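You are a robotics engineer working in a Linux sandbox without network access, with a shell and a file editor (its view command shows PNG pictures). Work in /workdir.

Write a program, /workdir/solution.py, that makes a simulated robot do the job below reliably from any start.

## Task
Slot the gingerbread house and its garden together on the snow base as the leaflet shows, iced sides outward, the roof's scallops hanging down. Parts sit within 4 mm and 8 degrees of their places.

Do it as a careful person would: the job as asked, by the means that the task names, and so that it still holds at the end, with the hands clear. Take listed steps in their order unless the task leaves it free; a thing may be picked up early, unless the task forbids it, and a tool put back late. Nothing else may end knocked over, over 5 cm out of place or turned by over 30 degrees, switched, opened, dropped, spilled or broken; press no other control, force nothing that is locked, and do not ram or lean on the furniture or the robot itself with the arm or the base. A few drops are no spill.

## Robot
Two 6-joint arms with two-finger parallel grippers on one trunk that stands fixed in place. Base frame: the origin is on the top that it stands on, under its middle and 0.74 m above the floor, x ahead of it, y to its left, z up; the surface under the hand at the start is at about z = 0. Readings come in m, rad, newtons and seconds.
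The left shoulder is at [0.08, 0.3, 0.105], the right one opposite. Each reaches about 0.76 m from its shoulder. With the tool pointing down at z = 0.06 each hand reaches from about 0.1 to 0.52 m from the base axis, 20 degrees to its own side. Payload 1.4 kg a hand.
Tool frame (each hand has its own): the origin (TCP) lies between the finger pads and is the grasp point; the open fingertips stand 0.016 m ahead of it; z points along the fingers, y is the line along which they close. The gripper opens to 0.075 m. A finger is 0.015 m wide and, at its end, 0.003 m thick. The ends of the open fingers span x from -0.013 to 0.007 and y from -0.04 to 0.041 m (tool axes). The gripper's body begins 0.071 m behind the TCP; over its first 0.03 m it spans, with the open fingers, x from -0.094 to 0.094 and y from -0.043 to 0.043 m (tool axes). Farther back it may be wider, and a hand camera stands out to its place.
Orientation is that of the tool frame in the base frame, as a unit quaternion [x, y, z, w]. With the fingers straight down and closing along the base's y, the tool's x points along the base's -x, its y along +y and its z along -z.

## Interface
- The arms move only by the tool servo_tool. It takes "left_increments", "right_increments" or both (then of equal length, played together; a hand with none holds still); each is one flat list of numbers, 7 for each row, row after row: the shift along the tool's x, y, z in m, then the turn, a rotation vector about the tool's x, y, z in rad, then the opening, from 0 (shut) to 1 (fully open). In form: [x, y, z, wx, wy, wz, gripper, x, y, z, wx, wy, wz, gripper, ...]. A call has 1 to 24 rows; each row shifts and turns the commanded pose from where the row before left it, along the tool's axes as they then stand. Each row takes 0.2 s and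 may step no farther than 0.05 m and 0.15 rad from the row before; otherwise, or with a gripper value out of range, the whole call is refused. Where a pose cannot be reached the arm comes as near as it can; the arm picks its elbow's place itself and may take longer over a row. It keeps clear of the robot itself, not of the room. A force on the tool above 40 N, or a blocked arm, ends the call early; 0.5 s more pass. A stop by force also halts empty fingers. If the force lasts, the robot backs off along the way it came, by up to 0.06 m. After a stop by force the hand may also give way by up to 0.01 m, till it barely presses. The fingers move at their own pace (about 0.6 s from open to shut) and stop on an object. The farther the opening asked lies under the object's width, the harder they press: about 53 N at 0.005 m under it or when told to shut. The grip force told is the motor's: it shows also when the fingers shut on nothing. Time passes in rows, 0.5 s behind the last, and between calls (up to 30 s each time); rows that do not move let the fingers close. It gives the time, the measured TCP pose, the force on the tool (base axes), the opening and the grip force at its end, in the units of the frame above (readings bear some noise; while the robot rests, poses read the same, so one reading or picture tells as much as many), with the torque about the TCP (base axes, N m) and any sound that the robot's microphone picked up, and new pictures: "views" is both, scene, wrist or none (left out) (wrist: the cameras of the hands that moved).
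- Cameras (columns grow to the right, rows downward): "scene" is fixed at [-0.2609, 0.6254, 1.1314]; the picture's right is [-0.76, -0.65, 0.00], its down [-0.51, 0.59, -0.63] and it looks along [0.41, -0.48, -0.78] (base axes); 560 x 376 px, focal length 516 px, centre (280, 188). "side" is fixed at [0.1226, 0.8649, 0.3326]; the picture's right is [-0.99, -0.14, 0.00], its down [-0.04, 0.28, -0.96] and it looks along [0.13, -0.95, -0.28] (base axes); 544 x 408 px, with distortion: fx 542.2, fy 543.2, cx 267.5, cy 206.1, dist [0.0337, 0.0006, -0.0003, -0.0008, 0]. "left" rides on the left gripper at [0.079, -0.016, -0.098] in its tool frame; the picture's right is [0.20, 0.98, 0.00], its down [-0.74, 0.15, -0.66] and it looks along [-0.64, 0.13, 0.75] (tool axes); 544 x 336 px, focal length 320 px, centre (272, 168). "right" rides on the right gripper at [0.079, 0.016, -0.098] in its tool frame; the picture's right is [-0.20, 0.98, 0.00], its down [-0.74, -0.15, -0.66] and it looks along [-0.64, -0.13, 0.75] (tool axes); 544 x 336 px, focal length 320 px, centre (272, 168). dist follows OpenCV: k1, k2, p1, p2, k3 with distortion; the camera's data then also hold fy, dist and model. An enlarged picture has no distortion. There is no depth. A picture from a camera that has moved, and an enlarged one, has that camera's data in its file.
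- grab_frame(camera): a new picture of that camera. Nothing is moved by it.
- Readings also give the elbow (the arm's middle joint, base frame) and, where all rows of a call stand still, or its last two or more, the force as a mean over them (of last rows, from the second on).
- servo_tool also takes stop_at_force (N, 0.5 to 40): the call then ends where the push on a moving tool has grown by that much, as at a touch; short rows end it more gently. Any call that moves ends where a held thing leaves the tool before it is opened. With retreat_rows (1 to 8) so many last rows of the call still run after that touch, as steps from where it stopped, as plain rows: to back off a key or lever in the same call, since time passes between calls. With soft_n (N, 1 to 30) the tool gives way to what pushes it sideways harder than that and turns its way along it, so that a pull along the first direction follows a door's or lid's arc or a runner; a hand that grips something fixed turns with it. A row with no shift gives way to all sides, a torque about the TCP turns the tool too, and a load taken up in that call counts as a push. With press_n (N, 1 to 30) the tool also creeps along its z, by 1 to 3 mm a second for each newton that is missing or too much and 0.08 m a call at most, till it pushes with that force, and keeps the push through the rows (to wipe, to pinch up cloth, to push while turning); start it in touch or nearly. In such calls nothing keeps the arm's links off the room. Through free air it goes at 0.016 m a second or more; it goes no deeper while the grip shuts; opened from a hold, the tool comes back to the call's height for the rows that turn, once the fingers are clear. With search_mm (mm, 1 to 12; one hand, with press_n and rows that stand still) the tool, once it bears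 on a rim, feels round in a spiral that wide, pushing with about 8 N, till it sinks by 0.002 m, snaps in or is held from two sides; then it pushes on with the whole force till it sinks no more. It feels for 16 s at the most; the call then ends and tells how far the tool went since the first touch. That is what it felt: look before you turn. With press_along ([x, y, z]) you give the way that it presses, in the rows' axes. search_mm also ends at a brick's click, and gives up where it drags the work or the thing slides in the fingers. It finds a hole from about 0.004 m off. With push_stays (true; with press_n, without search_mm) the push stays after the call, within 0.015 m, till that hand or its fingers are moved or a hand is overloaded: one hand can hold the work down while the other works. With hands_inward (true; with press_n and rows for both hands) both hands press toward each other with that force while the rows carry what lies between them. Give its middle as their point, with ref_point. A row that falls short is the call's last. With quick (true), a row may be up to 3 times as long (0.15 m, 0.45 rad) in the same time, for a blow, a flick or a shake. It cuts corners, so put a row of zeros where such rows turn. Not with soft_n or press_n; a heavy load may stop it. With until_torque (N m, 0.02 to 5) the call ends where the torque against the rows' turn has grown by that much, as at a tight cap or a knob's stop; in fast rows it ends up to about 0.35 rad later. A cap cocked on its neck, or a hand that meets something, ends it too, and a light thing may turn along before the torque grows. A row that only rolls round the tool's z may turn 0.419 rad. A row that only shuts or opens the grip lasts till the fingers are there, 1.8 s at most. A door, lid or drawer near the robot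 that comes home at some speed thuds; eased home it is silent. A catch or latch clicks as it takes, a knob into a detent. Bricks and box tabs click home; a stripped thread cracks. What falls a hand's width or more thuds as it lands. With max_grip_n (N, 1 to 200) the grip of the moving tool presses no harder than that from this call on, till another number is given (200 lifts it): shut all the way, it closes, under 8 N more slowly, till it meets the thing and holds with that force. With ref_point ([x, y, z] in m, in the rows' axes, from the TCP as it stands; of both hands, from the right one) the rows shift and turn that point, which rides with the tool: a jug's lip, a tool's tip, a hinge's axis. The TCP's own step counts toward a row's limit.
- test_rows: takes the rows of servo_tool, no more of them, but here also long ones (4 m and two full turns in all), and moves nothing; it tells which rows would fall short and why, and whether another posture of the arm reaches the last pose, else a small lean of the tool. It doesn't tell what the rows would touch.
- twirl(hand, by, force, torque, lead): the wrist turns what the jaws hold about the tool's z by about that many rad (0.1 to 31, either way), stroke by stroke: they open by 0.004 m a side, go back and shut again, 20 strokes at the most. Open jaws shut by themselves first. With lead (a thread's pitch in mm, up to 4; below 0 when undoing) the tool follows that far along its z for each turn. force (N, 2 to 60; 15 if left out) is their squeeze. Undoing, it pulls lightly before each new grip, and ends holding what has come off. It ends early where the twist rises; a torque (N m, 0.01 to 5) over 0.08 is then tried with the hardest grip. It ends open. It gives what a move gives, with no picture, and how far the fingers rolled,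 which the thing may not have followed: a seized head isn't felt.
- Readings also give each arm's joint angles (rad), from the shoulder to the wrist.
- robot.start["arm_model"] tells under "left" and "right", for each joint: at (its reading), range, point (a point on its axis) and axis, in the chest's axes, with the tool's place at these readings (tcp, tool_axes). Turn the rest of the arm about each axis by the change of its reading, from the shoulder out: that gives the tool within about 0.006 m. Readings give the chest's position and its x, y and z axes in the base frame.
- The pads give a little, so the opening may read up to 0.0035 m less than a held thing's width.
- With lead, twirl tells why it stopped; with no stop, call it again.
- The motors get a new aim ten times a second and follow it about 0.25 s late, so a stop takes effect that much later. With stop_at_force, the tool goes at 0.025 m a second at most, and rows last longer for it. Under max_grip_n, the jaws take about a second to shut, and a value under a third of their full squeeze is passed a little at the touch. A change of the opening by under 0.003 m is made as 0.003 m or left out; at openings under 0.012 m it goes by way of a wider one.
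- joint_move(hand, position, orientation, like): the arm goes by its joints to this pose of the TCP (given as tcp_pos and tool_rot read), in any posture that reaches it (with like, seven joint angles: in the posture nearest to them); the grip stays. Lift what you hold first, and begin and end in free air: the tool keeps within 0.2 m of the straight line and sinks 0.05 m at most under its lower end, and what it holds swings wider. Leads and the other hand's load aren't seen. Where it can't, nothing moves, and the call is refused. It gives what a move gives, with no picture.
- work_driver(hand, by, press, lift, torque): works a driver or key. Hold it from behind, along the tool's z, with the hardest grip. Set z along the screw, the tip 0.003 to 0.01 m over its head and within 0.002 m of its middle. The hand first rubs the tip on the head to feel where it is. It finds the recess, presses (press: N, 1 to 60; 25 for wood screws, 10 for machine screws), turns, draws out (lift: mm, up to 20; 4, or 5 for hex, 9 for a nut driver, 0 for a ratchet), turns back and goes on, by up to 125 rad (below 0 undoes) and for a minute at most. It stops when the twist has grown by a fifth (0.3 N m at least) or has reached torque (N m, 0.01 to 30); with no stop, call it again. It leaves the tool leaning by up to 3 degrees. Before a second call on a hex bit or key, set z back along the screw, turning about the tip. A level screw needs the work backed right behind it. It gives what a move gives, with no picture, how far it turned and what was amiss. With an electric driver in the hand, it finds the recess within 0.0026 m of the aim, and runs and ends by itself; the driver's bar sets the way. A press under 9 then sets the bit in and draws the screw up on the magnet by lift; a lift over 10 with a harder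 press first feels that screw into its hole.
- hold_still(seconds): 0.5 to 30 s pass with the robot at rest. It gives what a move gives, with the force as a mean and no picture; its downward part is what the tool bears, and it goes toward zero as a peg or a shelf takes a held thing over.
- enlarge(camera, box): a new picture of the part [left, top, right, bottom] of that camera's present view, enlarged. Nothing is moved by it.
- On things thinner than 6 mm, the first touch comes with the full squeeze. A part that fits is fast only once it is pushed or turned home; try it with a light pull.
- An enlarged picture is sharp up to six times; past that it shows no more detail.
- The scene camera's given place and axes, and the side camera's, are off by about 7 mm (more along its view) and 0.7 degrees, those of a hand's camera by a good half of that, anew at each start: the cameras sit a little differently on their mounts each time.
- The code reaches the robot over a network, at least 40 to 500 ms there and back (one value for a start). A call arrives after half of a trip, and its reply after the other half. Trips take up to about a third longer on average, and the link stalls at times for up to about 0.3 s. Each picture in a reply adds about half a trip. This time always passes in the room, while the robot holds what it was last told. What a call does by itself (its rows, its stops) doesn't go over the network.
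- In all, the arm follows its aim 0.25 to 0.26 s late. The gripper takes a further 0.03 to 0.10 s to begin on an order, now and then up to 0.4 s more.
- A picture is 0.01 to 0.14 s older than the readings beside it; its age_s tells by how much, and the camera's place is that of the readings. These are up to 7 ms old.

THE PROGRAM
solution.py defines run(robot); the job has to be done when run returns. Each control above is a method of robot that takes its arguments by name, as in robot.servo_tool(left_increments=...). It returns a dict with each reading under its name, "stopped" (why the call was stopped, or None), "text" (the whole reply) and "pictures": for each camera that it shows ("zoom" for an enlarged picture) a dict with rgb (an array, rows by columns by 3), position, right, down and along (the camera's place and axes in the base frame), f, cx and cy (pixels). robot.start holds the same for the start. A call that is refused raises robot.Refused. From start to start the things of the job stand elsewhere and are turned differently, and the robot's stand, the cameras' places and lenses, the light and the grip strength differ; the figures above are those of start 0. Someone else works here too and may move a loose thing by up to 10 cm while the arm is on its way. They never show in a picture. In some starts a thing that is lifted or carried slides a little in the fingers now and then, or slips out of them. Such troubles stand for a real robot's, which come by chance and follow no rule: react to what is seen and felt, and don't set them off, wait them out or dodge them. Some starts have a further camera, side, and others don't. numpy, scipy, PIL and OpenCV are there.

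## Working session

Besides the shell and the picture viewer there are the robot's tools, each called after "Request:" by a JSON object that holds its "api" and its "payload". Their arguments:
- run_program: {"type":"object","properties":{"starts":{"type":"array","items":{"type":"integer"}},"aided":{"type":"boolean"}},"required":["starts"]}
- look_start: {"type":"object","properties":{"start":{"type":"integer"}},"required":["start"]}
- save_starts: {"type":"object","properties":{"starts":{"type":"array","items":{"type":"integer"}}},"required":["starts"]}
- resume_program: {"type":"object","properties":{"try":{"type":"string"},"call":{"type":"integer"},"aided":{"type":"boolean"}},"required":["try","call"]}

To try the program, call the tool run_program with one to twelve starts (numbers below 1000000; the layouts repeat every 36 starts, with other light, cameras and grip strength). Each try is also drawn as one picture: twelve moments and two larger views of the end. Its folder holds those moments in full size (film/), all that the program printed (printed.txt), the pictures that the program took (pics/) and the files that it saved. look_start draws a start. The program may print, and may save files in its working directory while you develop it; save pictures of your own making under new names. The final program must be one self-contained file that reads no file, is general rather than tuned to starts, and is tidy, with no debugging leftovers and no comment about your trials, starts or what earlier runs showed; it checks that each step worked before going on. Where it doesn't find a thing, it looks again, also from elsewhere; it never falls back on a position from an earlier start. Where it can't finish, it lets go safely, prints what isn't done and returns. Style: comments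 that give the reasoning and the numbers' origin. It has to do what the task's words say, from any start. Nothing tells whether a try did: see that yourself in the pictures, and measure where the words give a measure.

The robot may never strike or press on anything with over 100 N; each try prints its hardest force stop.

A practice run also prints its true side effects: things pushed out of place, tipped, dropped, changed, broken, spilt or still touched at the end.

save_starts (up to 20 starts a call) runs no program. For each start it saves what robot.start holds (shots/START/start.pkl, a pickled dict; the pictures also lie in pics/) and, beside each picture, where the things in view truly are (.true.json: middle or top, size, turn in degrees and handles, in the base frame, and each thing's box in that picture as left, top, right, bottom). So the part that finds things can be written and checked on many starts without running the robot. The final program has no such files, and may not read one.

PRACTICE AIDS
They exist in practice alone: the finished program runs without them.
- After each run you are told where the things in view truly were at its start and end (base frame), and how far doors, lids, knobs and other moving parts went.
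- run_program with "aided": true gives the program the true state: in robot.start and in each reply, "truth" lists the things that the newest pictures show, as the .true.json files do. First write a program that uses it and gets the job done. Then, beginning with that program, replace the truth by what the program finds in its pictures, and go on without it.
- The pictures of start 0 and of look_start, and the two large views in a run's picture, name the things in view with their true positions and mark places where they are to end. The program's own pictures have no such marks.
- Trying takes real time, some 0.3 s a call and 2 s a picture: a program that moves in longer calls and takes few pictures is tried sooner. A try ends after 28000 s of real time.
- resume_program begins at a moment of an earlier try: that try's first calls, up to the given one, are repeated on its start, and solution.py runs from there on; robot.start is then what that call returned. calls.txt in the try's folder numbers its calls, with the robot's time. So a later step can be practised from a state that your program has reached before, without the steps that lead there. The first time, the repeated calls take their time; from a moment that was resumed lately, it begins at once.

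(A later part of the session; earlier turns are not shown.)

View /tmp/b.png

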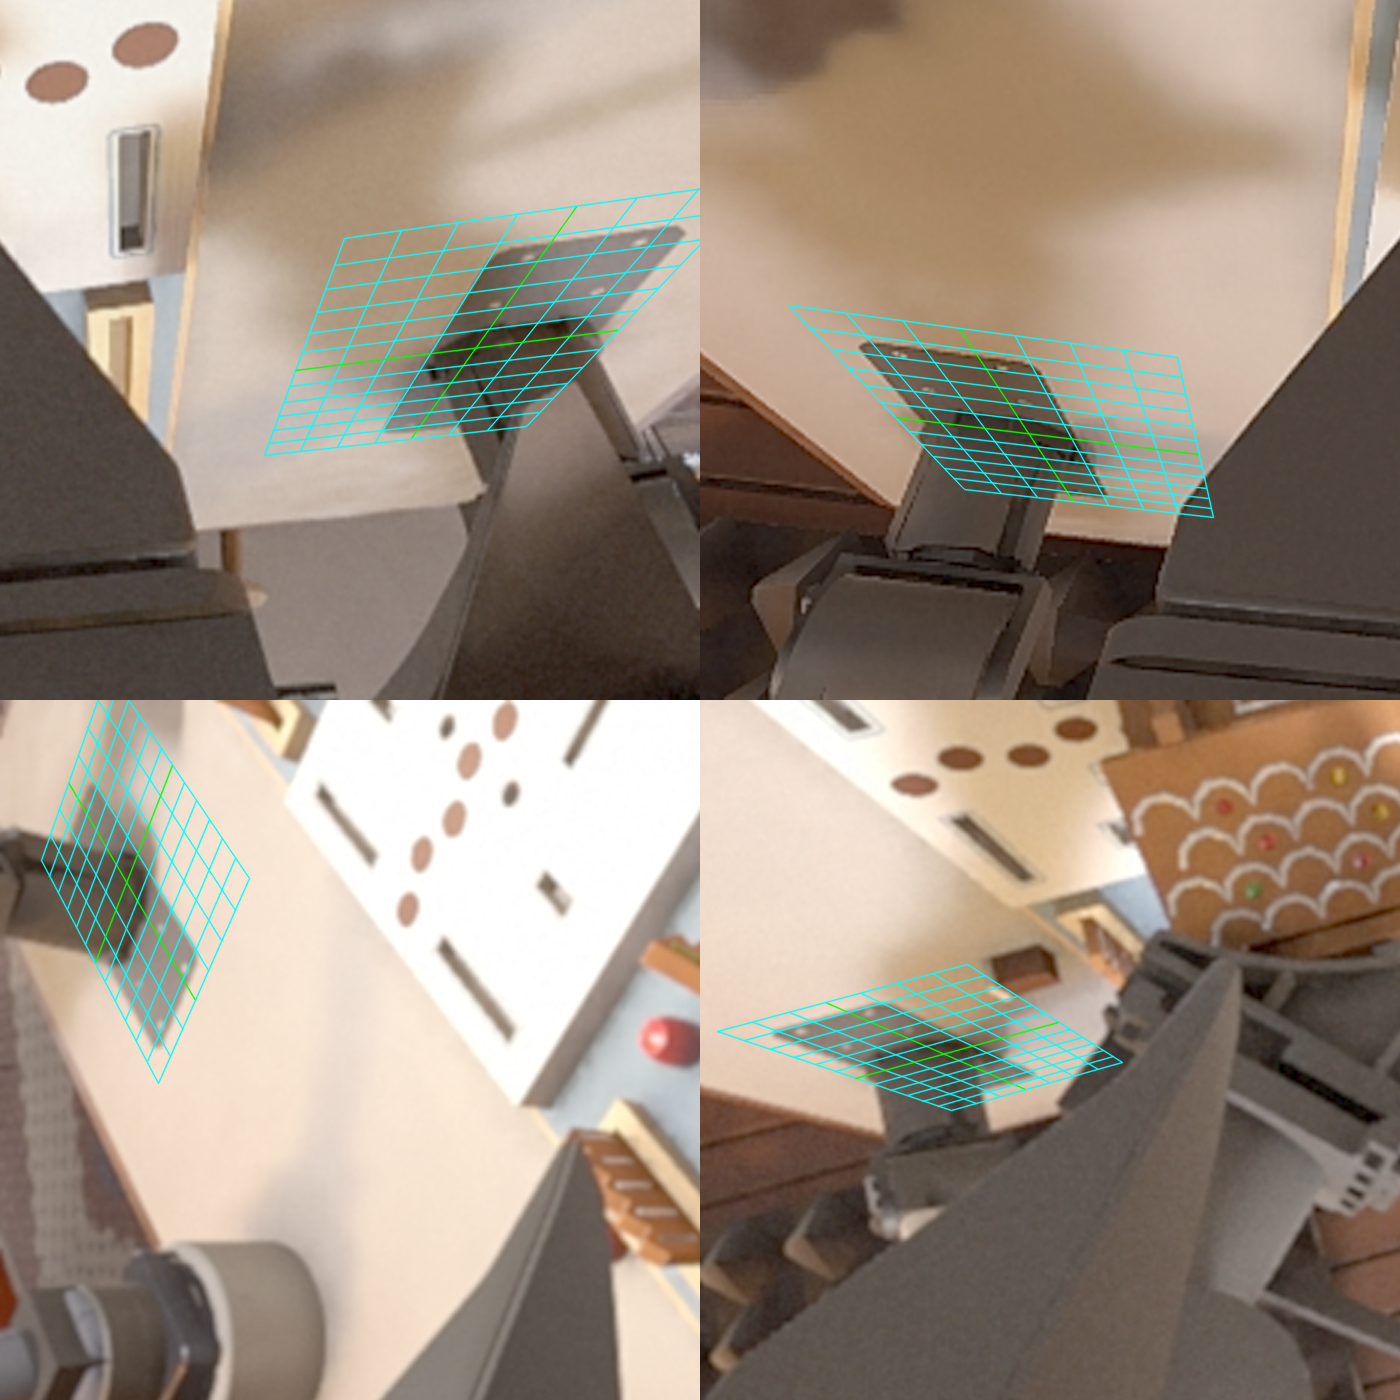

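```bash
cd /workdir/dev; wc -l *.py | head -40; cat plan.py
```

```text
   321 arm.py
    27 build.py
    41 cal.py
     9 calp.py
   340 cell.py
   162 dbg.py
   527 job.py
   116 kin.py
   140 model.py
    20 off.py
   170 plan.py
     8 sh.py
   207 shape.py
    12 t.py
    16 tc.py
    49 v.py
   404 vision.py
     4 x.py
     4 x_full.py
    24 x_grip056.py
    11 x_res.py
  2612 total
from arm import *
from scipy.sparse.csgraph import dijkstra
from scipy.spatial.distance import cdist
#--
# ---------------------------------------------------------------------------------------------------------------
# Planning: clearances, routes and grasps.
# ---------------------------------------------------------------------------------------------------------------
RANDOM = np.random.default_rng(0)  # shared, so that a second try goes another way
LEEWAY = 0.014  # the open fingers are this much wider than what they are to take
SHY = 0.05  # the robot keeps the fingers about this much farther from the other arm than it does the links
LEVERS = np.array([0.42, 0.42, 0.38, 0.28, 0.22, 0.13])  # about how far (m) the hand's outermost bits go per rad


class Balls:
    """An arm that stands still, as an obstacle for the other. The robot itself stops its arms short of each other,
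    so the balls are made larger than life."""

    def __init__(self, middles, radii):
        self.middles, self.radii = middles, radii + 0.012
        self.corners = np.vstack([middles - self.radii[:, None], middles + self.radii[:, None]])

    def distance(self, points, within):
        result = np.full(len(points), np.inf)
        large = self.radii > 0.02
        for group in filter(np.any, (large, ~large)):
            middles, radii = self.middles[group], self.radii[group]
            rows = (np.maximum(middles.min(0) - points, points - middles.max(0)).max(1) < within + radii.max()).nonzero()[0]
            for chunk in np.array_split(rows, len(rows) // 20000 + 1):
                result[chunk] = np.minimum(result[chunk], (cdist(points[chunk], middles) - radii).min(1))
        return result


def gaps(points, radii, things, most=0.02):
    """The least gap, up to `most`, between the things and each set of balls (the last two axes of `points`)."""
    flat, radii = points.reshape(-1, 3), np.broadcast_to(radii, points.shape[:-1]).ravel()
    within, gap = radii + most, np.full(len(flat), float(most))
    lows, highs = (flat - within[:, None]).T.copy(), (flat + within[:, None]).T.copy()
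    for thing in things:
        box = move(thing.T, thing.shape.corners)
        near = ((lows < box.max(0)[:, None]) & (highs > box.min(0)[:, None])).all(0).nonzero()[0]
        if len(near):
            gap[near] = np.minimum(gap[near], thing.shape.distance(move(inv(thing.T), flat[near]), within[near]) - radii[near])
    return gap.reshape(points.shape[:-1]).min(-1)


def clearance(arm, q, opening, things, load=None, most=0.02, sway=0.0):
    """The least gap for each row of joint angles. `load`: points in the tool's frame that ride along."""
    if not len(q):
        return np.zeros(0)
    points, radii = arm.balls(q, opening, sway)
    if load is not None:
        points, radii = np.concatenate([points, move(arm.frames(q)[:, 6], load)], 1), np.r_[radii, np.zeros(len(load))]
    # The first five balls are the arm's own foot and upper arm. The robot stops the gripper about 15 mm short of them,
    # but lets the camera's balls (11 to 15) come right up.
    hand = np.r_[len(LINK_BALLS):len(LINK_BALLS) + 16, len(LINK_BALLS) + 16:len(radii):5]
    own = np.linalg.norm(points[:, hand, None] - points[:, None, :5], axis=3) - radii[hand, None] - radii[:5]
    own[:, 11:16] += 0.02
    shy = gaps(arm.frames(q)[:, 6:, :3, 3], SHY, [thing for thing in things if thing.name == 'arm'], most)
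    return np.min([gaps(points[:, 2:], radii[2:], things, most), own.min((1, 2)) - 0.015, shy], 0)


def span(a, b):
    return np.linalg.norm((b - a) * LEVERS, axis=-1)


def route(arm, goal, things, load, margin=0.012):
    """Corners of a short free way in joint space, or None. Edges of a random map are tested only when they are wanted."""
    def gap(q):
        return clearance(arm, q, arm.opening, things, load, margin + 0.001)
    ends = np.array([arm.q, goal])
    end_gaps = gap(ends)
    end_gaps -= 0.001 + 0.25 * np.abs(end_gaps)
    # Most ways go up, across and down, so each map has the ends raised by the shoulder, and drawn in by the elbow.
    lifts = np.array([(0, -up, bend * up, -0.5 * bend * up, 0, 0) for up in (0.07, 0.15, 0.3, 0.5, 0.8) for bend in (0, 0.7)])
    # Short ways are tried first. A large map has too many of those, so small ones are drawn again and again.
    for count in (0, *[25] * 6, *[60] * 6):
        nodes = ends[0] + RANDOM.uniform(-0.1, 1.1, (count, 1)) * (ends[1] - ends[0])
        nodes += RANDOM.standard_normal((count, 6)) * RANDOM.uniform(0.02, 0.16, (count, 1)) / np.maximum(LEVERS, 0.25)
        nodes[:, 1] -= RANDOM.uniform(0, 0.5, count)
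        nodes = np.vstack([*(ends[:, None] + lifts * (RANDOM.uniform(0.5, 1.3, lifts.shape) if count else 1)), nodes])
        nodes = nodes[slack(nodes) > 0.06]
        nodes = np.vstack([ends, nodes[gap(nodes) > margin]])
        cost = span(nodes[:, None], nodes) + 0.03
        free = np.zeros(cost.shape, bool)
        for _ in range(150):
            length, previous = dijkstra(cost, indices=0, return_predecessors=True)
            if np.isinf(length[1]):
                break
            way = [1]
            while way[0]:
                way.insert(0, previous[way[0]])
            for i, j in zip(way, way[1:]):
                if not free[i, j]:
                    q = np.linspace(nodes[i], nodes[j], int(cost[i, j] / 0.009))
                    # An end may be tighter than the margin; the way has to widen from there.
                    wanted = np.minimum(margin, (end_gaps + 0.06 * span(q[:, None], ends)).min(1))
                    if (gap(q) < wanted).any():
                        cost[i, j] = cost[j, i] = np.inf
                        break
                    free[i, j] = free[j, i] = True
            else:
                return nodes[way]
    return None


class Grasps:
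    """All ways to hold a kind of part. `poses[k, c]` is the tool in the part's frame for grasp c, turned by the part's
    k-th symmetry. `cost` favours a grip over the part's middle, where a push from below doesn't swivel it."""

    def __init__(self, kind):
        shape = SHAPES[kind]
        folds = dict(stick=24, gumdrop=24, chimney=4, ridge=2).get(kind, 1)
        self.symmetries = turn(2, 2 * np.pi * np.arange(folds) / folds)
        across_x, across_z = turn(2, np.pi / 2), turn(0, np.pi / 2)
        # A pinch: its middle (mm), a turn that brings y to its direction, its width, how far (mm) ahead of the TCP, a cost.
        if kind == 'stick':
            pinches = [((0, 0, z), np.eye(4), 10, ahead, abs(z - 42) / 60) for z in (26, 34, 42, 50) for ahead in (6, 12)]
        elif kind == 'gumdrop':
            pinches = [((0, 0, z), np.eye(4), 17, ahead, 0.0) for z in (9, 12) for ahead in (9, 13)]
            # One that lies can also be taken by its ends, if need be from above the board's edge beside it.
            pinches += [((0, 0, 10.3), across_z, 21.5, ahead, ahead / 10) for ahead in (12, 17.5)]
        elif kind == 'chimney':
            pinches = [((0, 0, z), np.eye(4), 20, ahead, 0.0) for z in (14, 20, 26) for ahead in (7, 12)]
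            pinches += [((0, 0, 18), across_z, 36, 12, 0.5)]
        elif kind == 'ridge':
            # The roofs come up close under it, so the shallower the grip, the more the hand may lean.
            pinches = [((x, 0, z), np.eye(4), 36, ahead, abs(x) / 40 + (z - 4) / 8)
                       for x in range(-60, 61, 10) for z, ahead in ((4, 8), (5, 13), (7, 13))]
            pinches += [((x, y, 4), across_z, 8, 11, 2 + abs(x) / 40) for x in (-67, 67) for y in (-10, 0, 10)]
        else:
            grid = np.stack(np.meshgrid(np.arange(-66, 67, 6), np.arange(6, 118, 6)), -1).reshape(-1, 2)
            inside = -outside(shape.solids[0][0] * 1000, grid)
            pinches = [((0, -u, v), across_x, 7, 7, abs(u) / 30 + max(0, 9 - deep) / 4)
                       for (u, v), deep in zip(grid, inside) if deep > 4.9]
        # The chimney has few pinches and may lie in a tight spot, so it gets finer steps.
        rolls = turn(1, np.radians(np.arange(0, 360, 5 if kind == 'chimney' else 15)))
        rolls = (rolls[:, None] @ turn(2, np.array([0, np.pi]))).reshape(-1, 4, 4)
        poses = np.concatenate([shift(np.array(p) / 1000) @ axis @ rolls @ shift(0, 0, -ahead / 1000)
                                for p, axis, _, ahead, _ in pinches])
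        width, ahead, cost = (np.repeat([pinch[k] for pinch in pinches], len(rolls)) for k in (2, 3, 4))
        # How far the part reaches back between the fingers: the hand has to back off that much to come free.
        back = -move(inv(poses), SKINS[kind])
        depth = np.where((back[..., 0] > -0.012) & (back[..., 0] < 0.03 + np.maximum(back[..., 2], 0)), back[..., 2], -1).max(1)
        keep = (depth < 0.05) & (back[..., 2].max(1) < 0.075)
        self.poses, self.width, self.back = self.symmetries[:, None] @ poses[keep], width[keep] / 1000, depth[keep] + 0.026
        self.cost = cost[keep] + np.maximum(depth[keep] - 0.015, 0) * 25
        self.opening = self.width + LEEWAY


def grasp_costs(arm, tools, back, opening, place, things, strict=True):
    """What it costs this arm to take or leave a part at each pose of its tool (inf: it can't). The part is to go
    straight up out of the place, and the open hand straight back. A plan is `strict`, to leave room for an uneven grip."""
    there, withdrawn, risen = q = arm.joints(np.array([tools, arm.withdrawn(tools, back), shift(0, 0, place.rise) @ tools]))
    room = slack(q).min(0)
    cost = np.where(room > (0.05 if strict else 0.02), 8 * np.maximum(0.2 - room, 0) + 0.4 * (1 + tools[..., 2, 2]), np.inf)
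    for width in np.unique(opening):
        for step, shut in ((there, 0), (there, LEEWAY), (withdrawn, 0), ((there + withdrawn) / 2, 0), (risen, LEEWAY)):
            rows = np.isfinite(cost) & (opening == width)
            gap = clearance(arm, step[rows], width - shut, things, most=0.008)
            cost[rows] += np.where(gap > (0.001 if strict else 0), (0.008 - gap) ** 2 * 25000, np.inf)
        # The hand tilts by up to 3 degrees while it aims, so its back is better off with more room: near the house,
        # and where a sweet lies among the other parts.
        in_house, strewn = place.name not in ('origin', 'rest'), place.name == 'origin' and place.kind in SWEETS
        rows = np.isfinite(cost) & (opening == width) & (in_house or strewn)
        cost[rows] += 300 * (0.005 - clearance(arm, there[rows], width - LEEWAY * in_house, things, most=0.005, sway=0.055))
    # Nothing should stand between the hand camera and the fingers.
    rows = np.isfinite(cost)
    sight = move(tools[rows], np.outer(np.arange(0.1, 0.8, 0.04), arm.eye[:3, 3]))
    cost[rows] += 1.5 * (gaps(sight, np.zeros(1), things, most=0.003) < 0.002)
    return cost
```

```bash
cd /workdir/dev; cat cell.py
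```

```text
from plan import *
from contextlib import contextmanager, suppress
#--
# ---------------------------------------------------------------------------------------------------------------
# The work cell: where everything is, how that is seen, and how the arms get about.
# Spreads are in m along x, y, z and in rad about them.
# ---------------------------------------------------------------------------------------------------------------
FIXED_CAMERA_DOUBT = [0.006, 0.006, 0.012, 0.01, 0.01, 0.01]  # the data sheet's 7 mm and 0.7 degrees
HAND_CAMERA_DOUBT = [0.003, 0.003, 0.007, 0.005, 0.005, 0.005]
STAND_DOUBT = [0.012, 0.012, 0.0005, 0.0005, 0.0005, 0.035]  # what the grid in Cell.locate leaves open
STANDING = [0.001, 0.002, 0.0003, 0.005, 0.03, 0.012]  # the play of a part in a rack
LYING = [0.003, 0.003, 0.00015, 0.01, 0.01, 0.1]  # a loose part on the ground
PARKED = np.array([(swing, -0.45, elbow, 1.1, np.pi / 2, 0) for swing in (0, -0.3, -0.6) for elbow in (1.95, 1.45)])
OUTLOOKS = np.array([(x, y, 0.03) for x in (0.22, 0.33, 0.45) for y in (-0.37, -0.2, 0.025, 0.22, 0.39)])
# A loose part that hasn't been found yet may lie anywhere in this layer.
BLANKET = Thing('blanket', Shape().box(50, 600, -520, 560, 0, 35, 'unknown').done())


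class Cell:
    def __init__(self, robot):
        self.robot = robot
        self.arms = {hand: Arm(robot, hand) for hand in SIDE}
        self.arms['left'].partner, self.arms['right'].partner = self.arms['right'], self.arms['left']
        self.kit = [Thing(kind, SHAPES[kind]) for kind in ('base', 'board')]
        self.parts = [Thing(kind, SHAPES[kind], T) for kind, T in RACKED]
        self.stand, self.room = Thing('stand', POLE, rough=True), Thing('room', ROOM)
        self.snapshots = []

    def scenery(self):
        """All that a camera may see, with the arms and what they hold where they are now."""
        things = self.kit + self.parts + [self.stand]
        for arm in self.arms.values():
            arm.body.T, arm.body.shape = arm.tool(), gripper_shape(arm.opening)
            frames = arm.frames(arm.q)
            things += [arm.body] + [Thing(arm.hand, shape, frames[k], rough=True) for k, shape in LINK_SHAPES.items()]
            if arm.held:
                arm.held.T = arm.body.T @ arm.seat
        return things

    def hiders(self):
        """A copy of the robot as it stands now, for what it hides in a picture."""
        return [Thing(thing.name, thing.shape, thing.T, rough=True) for thing in self.scenery() if thing.rough]

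    def fixtures(self, arm, spared):
        """All that can't get out of an arm's way, the other arm's foot included, but for one part."""
        foot = Thing('arm', Balls(*(values[:4] for values in arm.partner.balls(PARKED[1], 0))))
        return self.kit + [part for part in self.parts if part is not spared] + [self.stand, self.room, foot]

    def obstacles(self, arm):
        self.scenery()
        other = arm.partner
        bulks = other.balls(other.q, other.opening), (other.tool()[None, :3, 3], np.array([SHY]))
        return self.fixtures(arm, arm.held) + [Thing('arm', Balls(*bulk)) for bulk in bulks]

    def locate(self, pictures):
        """Finds the robot's place in the kit's frame with the fixed cameras: the model's colours are tried at a grid
        of places and turns, and the best of them are refined by their edges."""
        pictures = {name: pictures[name] for name in ('scene', 'side') if name in pictures}
        x, y, yaw = (a.ravel() for a in np.meshgrid(*[np.arange(-0.2, 0.201, 0.0125)] * 2, np.radians(np.arange(-20, 21, 4))))
        middle = np.array([0.35, 0.025, 0])
        places = shift(middle + np.c_[x, y, 0 * x]) @ turn(2, yaw) @ shift(-middle)
        view = View(pictures['scene'], Thing('camera', None, camera_pose(pictures['scene'])))
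        caster = Caster(view, self.kit + self.parts)
        pixels = np.stack(np.meshgrid(*(np.arange(-20.0, n + 20, 3) for n in view.size)), -1).reshape(-1, 2)
        faces, depth = caster.cast(pixels)
        chosen = np.random.default_rng(0).permutation(np.nonzero(faces >= 0)[0])[:600]
        points = view.T[:3, 3] + view.rays(pixels[chosen]) * depth[chosen, None]
        model = Probes.emphasise(caster.colours[faces[chosen]])
        model -= model.mean(0)
        scores = []
        for chunk in np.array_split(places, 12):
            seen = Probes.emphasise(view.sample(view.project(move(chunk, points))[0], 2.0))
            seen -= seen.mean(1, keepdims=True)
            scores.append((seen * model).sum((1, 2)) / np.sqrt((seen ** 2).sum((1, 2)) + 1))
        scores, results = np.concatenate(scores), []
        for _ in range(4):
            best = scores.argmax()
            scores[np.hypot(x - x[best], y - y[best]) < 0.03] = -np.inf
            self.stand_at(inv(places[best]))
            cameras = {name: Thing(name, None, self.stand.T @ camera_pose(picture)) for name, picture in pictures.items()}
            ties = [Tie(self.stand, None, self.stand.T, STAND_DOUBT, self.stand.T @ shift(middle))]
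            ties += [Tie(cameras[name], self.stand, camera_pose(pictures[name]), FIXED_CAMERA_DOUBT) for name in pictures]
            things = self.scenery()
            fit = Fit([(View(picture, cameras[name]), things) for name, picture in pictures.items()], ties).run()
            results.append((fit.support(), self.stand.T))
            if results[-1][0] > 0.5:
                break
        support, T = max(results, key=lambda result: result[0])
        self.stand_at(T)
        return support

    def stand_at(self, T):
        self.stand.T = T
        for arm in self.arms.values():
            arm.stand = T

    def picture(self, hand, points=None):
        """A hand camera's picture, enlarged to hold just these points, but to no less than the model's 0.33 mm a pixel."""
        arm = self.arms[hand]
        whole = View(arm.lens, arm.body, arm.eye)
        if points is not None:
            px, depth = whole.project(points)
            size = whole.size * min(1, max(*((np.ptp(px, axis=0) + 24) / whole.size), 0.00033 * whole.f / depth.mean()))
            corner = np.clip((px.min(0) + px.max(0) - size) / 2, 0, whole.size - size)
            if size[0] < 0.85 * whole.size[0]:
                box = [int(v) for v in (*corner, *(corner + size))]
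                return View(self.robot.enlarge(camera=hand, box=box)['pictures']['zoom'], arm.body, arm.eye)
        return View(self.robot.grab_frame(camera=hand)['pictures'][hand], arm.body, arm.eye)

    def fit(self, views, focus=None, ties=(), touching=None, upsets=()):
        """Fits the tools and the things with ties to the views, and tells how well the part in `focus` shows. An arm
        that is `touching` something bends, so nothing is learnt about it then."""
        arms = {arm: view for view in views for arm in self.arms.values() if view.mount is arm.body}
        for arm, view in arms.items():
            if arm is not touching:
                self.regain(arm, view, focus and focus.thing)
        things = self.scenery()
        scenes = [(view, things) for view in views]
        ties = [*ties, *(Tie(arm.body, None, arm.body.T, arm.doubt()[0] + (arm is touching) * 16 * arm.SCATTER)
                         for arm in arms)]
        fit, share = fit_part(scenes, focus, ties, upsets) if focus else (Fit(scenes, ties).run(), 0)
        for arm in arms:
            if arm is not touching and any(view.mount is arm.body and fit.support(view=view) > SEEN for view in views):
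                arm.learn(arm.body.T, fit.spread(arm.body))
            if arm.held and share > 0.4:
                arm.seat = inv(arm.body.T) @ arm.held.T
        if focus and share < 0.35 and not focus.base:
            focus.thing.T = focus.T
        return share

    def regain(self, arm, view, part):
        """In a few postures the tool lies up to 12 mm from where the arm's model has it. So a view that fits badly, leaving
        the part in question aside, is fitted with more doubt, and the model takes that in if it is clearly better."""
        things = [Thing(thing.name, thing.shape, thing.T, rough=True) if thing is part else thing for thing in self.scenery()]

        def fitted(doubt):
            arm.body.T = arm.tool()
            return Fit([(view, things)], [Tie(arm.body, None, arm.body.T, arm.doubt()[0] + doubt)]).run()
        usual = fitted(0).support()
        if usual < 0.4 and (wide := fitted(arm.ASTRAY)).support() > max(usual + 0.15, 0.5):
            arm.covariance[30:, 30:] += arm.ASTRAY
            arm.learn(arm.body.T, wide.spread(arm.body))

    @staticmethod
    def resting(part):
        """The tie of a part that waits to be taken."""
        if part.name not in SWEETS and part.T[2, 2] > 0.95:
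            return Tie(part, None, part.T, STANDING)
        # Nothing in a picture tells how a round thing is turned, so that is not left to chance.
        spread = LYING[:5] + [0.002] if part.name == 'gumdrop' and part.T[2, 2] > 0.95 else LYING
        return Tie(part, None, part.T, spread, inv(part.T) @ shift(move(part.T, part.shape.middle)))

    def find_eye(self, arm, pictures):
        """Finds how the hand camera sits on its mount from the outline of the open fingers."""
        camera = Thing('camera', None, camera_mount(arm.hand))
        fingers = [Thing('finger', shape, shift(0, side * arm.opening / 2, 0)) for side, shape in FINGERS.items()]
        Fit([(View(picture, camera), fingers) for picture in pictures], [Tie(camera, None, camera.T, HAND_CAMERA_DOUBT)]).run()
        arm.eye = camera.T

    def travel(self, arm, goal, margin=0.012):
        """Takes the arm to these joint angles on a free way. It slows at corners, which it would cut otherwise."""
        way = route(arm, goal, self.obstacles(arm), arm.load(), margin) if slack(goal) > 0 else None
        if way is None:
            raise NoWay('no free way')
        path = []
        for a, b in zip(way, way[1:]):
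            share = np.linspace(0, np.pi, int(span(a, b) / 0.02) + 4)[1:]
            path.append(a + np.outer((1 - np.cos(share)) / 2, b - a))
        arm.follow(np.vstack(path))
        arm.relax()

    def needs(self, arm, poses):
        """The room that an arm is going to take at these poses of its tool."""
        return [Thing('arm', Balls(*arm.balls(q, arm.opening))) for q in map(arm.joints, poses) if slack(q) > 0]

    def park(self, arm, blockers=()):
        """Draws the arm in, and swings it out or up where the other arm needs the room. Its fingers open, out of the view."""
        gap = clearance(arm, PARKED, 0.075, self.obstacles(arm) + list(blockers), most=0.05)
        home = PARKED[gap.round(3).argmax()]
        if span(arm.q, home) > 0.03:
            self.travel(arm, home, 0.02)
        if arm.grip < 1:
            arm.open_to(0.075)

    def make_room(self, arm, blockers=()):
        """Parks the other arm. If this one bars its way, it is parked first."""
        try:
            self.park(arm.partner, blockers)
        except Stopped:
            self.park(arm)
            self.park(arm.partner, blockers)

    def vantages(self, arm, points, facings, blockers=(), distance=(0.2, 0.6)):
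        """Joint angles from which the hand camera sees the points, the best first. `facings`: good sides to see them from."""
        count, target = 20000, points.mean(0)
        facings = facings / np.linalg.norm(facings, axis=1)[:, None]
        toward = RANDOM.standard_normal((count, 3)) * 0.6 + RANDOM.choice(facings, count)
        toward /= np.linalg.norm(toward, axis=1)[:, None]
        far = RANDOM.uniform(*distance, count)
        right = np.cross(toward, RANDOM.standard_normal((count, 3)))
        right /= np.linalg.norm(right, axis=1)[:, None]
        cameras = shift(target + toward * far[:, None])
        cameras[:, :3, :3] = np.stack([right, np.cross(right, toward), -toward], -1)
        # The fingers fill the picture's lower half, so the target goes into the upper one.
        q = arm.joints(cameras @ turn(1, RANDOM.uniform(-0.15, 0.15, count)) @ turn(0, -0.18) @ inv(arm.eye))
        # Gingerbread shows well against the table, and badly against the brown walls beyond it.
        behind = target - toward * target[2] / np.maximum(toward[:, 2:], 0.01)
        dim = (np.abs(behind[:, :2] - (0.335, 0.02)) > (0.365, 0.5)).any(1)
        cost = 3 * (1 - (toward @ facings.T).max(1)) + 3 * far + 0.7 * span(q, arm.q) + dim
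        order = np.argsort(cost)
        order = order[((slack(q) > 0.12) & (toward[:, 2] > 0.1))[order]][:1200]
        order = order[clearance(arm, q[order], arm.opening, self.obstacles(arm) + [*blockers, BLANKET], most=0.03) > 0.025]
        # Of those that look from about the same side, the best one stays.
        order = order[np.sort(np.unique(np.rint(4 * toward[order]), axis=0, return_index=True)[1])]
        screens = [thing for thing in self.scenery() if thing.name != arm.hand and thing is not arm.partner.held]
        for k in order:
            view = View(arm.lens, Thing('camera', None, cameras[k]))
            px, depth = view.project(points)
            cost[k] += 4 * np.mean(Caster(view, screens).cast(px)[1] < depth - 0.004)
        return q[order[np.argsort(cost[order])]]

    def watch(self, arm, *args, **options):
        """Takes the hand camera to a vantage, if there is one that it can get to."""
        q = self.vantages(arm, *args, **options)
        for _ in range(3):
            if len(q):
                with suppress(Stopped):
                    return self.travel(arm, q[0], 0.02)
                q = q[span(q, q[0]) > 0.25]

    def wake(self):
        """Finds the kit, lifts the hands clear and learns how their cameras sit."""
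        if self.locate(self.robot.start['pictures']) < 0.4:
            raise Stopped('the kit is not in sight')
        for hand, arm in self.arms.items():
            pictures = [self.robot.start['pictures'][hand]]
            raised = inverse_kinematics(hand, shift(0, 0, 0.028) @ arm.measured)
            # The wrist can't point straight down much higher than this, so the hand tips outward as it rises on.
            tipped = inverse_kinematics(hand, shift(-0.02, 0, 0.1) @ about(arm.measured[:3, 3], turn(1, -0.45)) @ arm.measured)
            for q in (raised, tipped):
                arm.follow(np.linspace(arm.q, q, 8)[1:])
                pictures.append(self.robot.grab_frame(camera=hand)['pictures'][hand])
            self.find_eye(arm, pictures)

    def survey(self):
        """Each hand looks over its own side and the snow base from several sides, which also teaches its arm's errors."""
        for arm in self.arms.values():
            s = SIDE[arm.hand]
            for y, facing in ((0.25 * s, (-0.6, 0, 1)), (0.2 * s, (0, 0.7 * s, 1)), (HOUSE_Y / 1000, (0, s, 0.9)),
                              (HOUSE_Y / 1000, (-0.7, 0.3 * s, 1)), (0.25 * s, (0.2, -0.4 * s, 1))):
                self.snapshot(arm, move(shift(0.35, y, 0.03), [(-0.05, 0, 0), (0.05, 0, 0)]), [facing], (0.27, 0.4))
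            self.park(arm)

    def snapshot(self, arm, points, facings, distance):
        """Takes a picture from a vantage and keeps it, with the robot as it stands in it."""
        self.watch(arm, points, np.array(facings), distance=distance)
        view = self.picture(arm.hand)
        self.fit([view])
        robot = self.hiders()
        self.snapshots.append((view.fix(), robot))
        return view

    def onlooker(self, point):
        """The arm on this point's side, with the other one out of its way."""
        arm = self.arms['left' if point[1] > HOUSE_Y / 1000 else 'right']
        self.make_room(arm)
        return arm

    def study(self, kind, T):
        """Takes two close snapshots of where a part should be, the second across the first."""
        points = move(T, SKINS[kind][::len(SKINS[kind]) // 8 + 1])
        arm = self.onlooker(points.mean(0))
        around = [(np.cos(a), np.sin(a), 1) for a in np.arange(8) * np.pi / 4]
        x, y, _ = self.snapshot(arm, points, around, (0.2, 0.35)).T[:3, 3] - points.mean(0)
        self.snapshot(arm, points, [(y, -x, np.hypot(x, y)), (-y, x, np.hypot(x, y))], (0.2, 0.35))

    def glances(self, part, snapshots):
        """Snapshots, beside what would be in them without this part."""
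        others = [self.room] + self.kit + [other for other in self.parts if other is not part]
        return [Glance(view, others + robot) for view, robot in snapshots]

    def likeness(self, part, snapshots):
        """How far the colours bear out that the part is where it is thought to be: from -1 (gone) to 1."""
        return vote(self.glances(part, snapshots), part.shape.spots(80), part.T)

    def polish(self, focus, snapshots, upsets=()):
        """Fits a part's edges in snapshots, and tells how well it shows."""
        part = focus.thing
        things = self.kit + [other for other in self.parts if other is not part] + [part]
        share = fit_part([(view, things + robot) for view, robot in snapshots], focus, upsets=upsets)[1]
        if share < 0.35:
            part.T = focus.T
        return share

    def spot(self, part, likely, allowed):
        """The pose that the snapshots' colours favour most for a part, and its vote. Besides the `likely` poses it is
        tried all over the table, standing and lying, and then ever closer to the three best spots.
        `allowed` tells for points of the table whether the part's middle may be there."""
        glances, shape = self.glances(part, self.snapshots), part.shape
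        attitudes = turn(1, np.array([0, 0.5, -0.5]) * np.pi) @ shift(-shape.middle)

        def tried(draws, attitude, count):
            spots = shape.spots(count)
            poses = grounded(shift(draws * (1, 1, 0)) @ turn(2, draws[:, 2]) @ attitudes[attitude], spots[0])
            return poses, vote(glances, spots, poses) - ~allowed(draws[:, :2])
        points = GRID[::3, ::3].reshape(-1, 2)
        scores = tried(np.c_[points, RANDOM.uniform(-np.pi, np.pi, len(points))], RANDOM.integers(0, 3, len(points)), 30)[1]
        found = list(zip(vote(glances, shape.spots(80), likely) + 0.05 - ~allowed(move(likely, shape.middle)[:, :2]), likely))
        for _ in range(3):
            best, attitude = np.r_[points[scores.argmax()], 0], RANDOM.integers(0, 3, 3000)
            scores[np.linalg.norm(points - best[:2], axis=1) < 0.03] = -2
            reach = np.array([0.4 * np.ptp(shape.corners)] * 2 + [np.pi])
            for narrowing in (1, 0.25, 0.08):
                draws = best + narrowing * reach * RANDOM.uniform(-1, 1, (len(attitude), 3))
                poses, votes = tried(draws, attitude, 80)
                best, attitude = draws[votes.argmax()], np.full(400, attitude[votes.argmax()])
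            found.append((votes.max(), poses[votes.argmax()]))
        return max(found, key=lambda entry: entry[0])

    def find(self, part, likely):
        """Looks for a part from more and more outlooks, the nearest first. Whatever has its colours is studied closely,
        and is believed only if it has its edges too: the board's rim or a shadow may get a good vote."""
        last = part.T
        outlooks = sorted(OUTLOOKS, key=lambda point: np.linalg.norm(point - last[:3, 3]))
        ruled_out = np.zeros((0, 2))
        if not self.snapshots:
            self.study(part.name, last)
        while outlooks and len(ruled_out) < 6:
            score, T = self.spot(part, likely, lambda points: (cdist(points, ruled_out) > 0.015).all(1))
            if score > 0.25:
                middle = move(T, part.shape.middle)[None, :2]
                self.study(part.name, T)
                score, part.T = self.spot(part, likely, lambda points: cdist(points, middle)[:, 0] < 0.03)
                if score > 0.15 and self.polish(self.resting(part), self.snapshots[-2:]) > SEEN:
                    return True
                part.T, ruled_out = last, np.vstack([ruled_out, middle])
            else:
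                point = outlooks.pop(0)
                self.snapshot(self.onlooker(point), point[None], [(0, 0, 1)], (0.25, 0.4))
        return False
```

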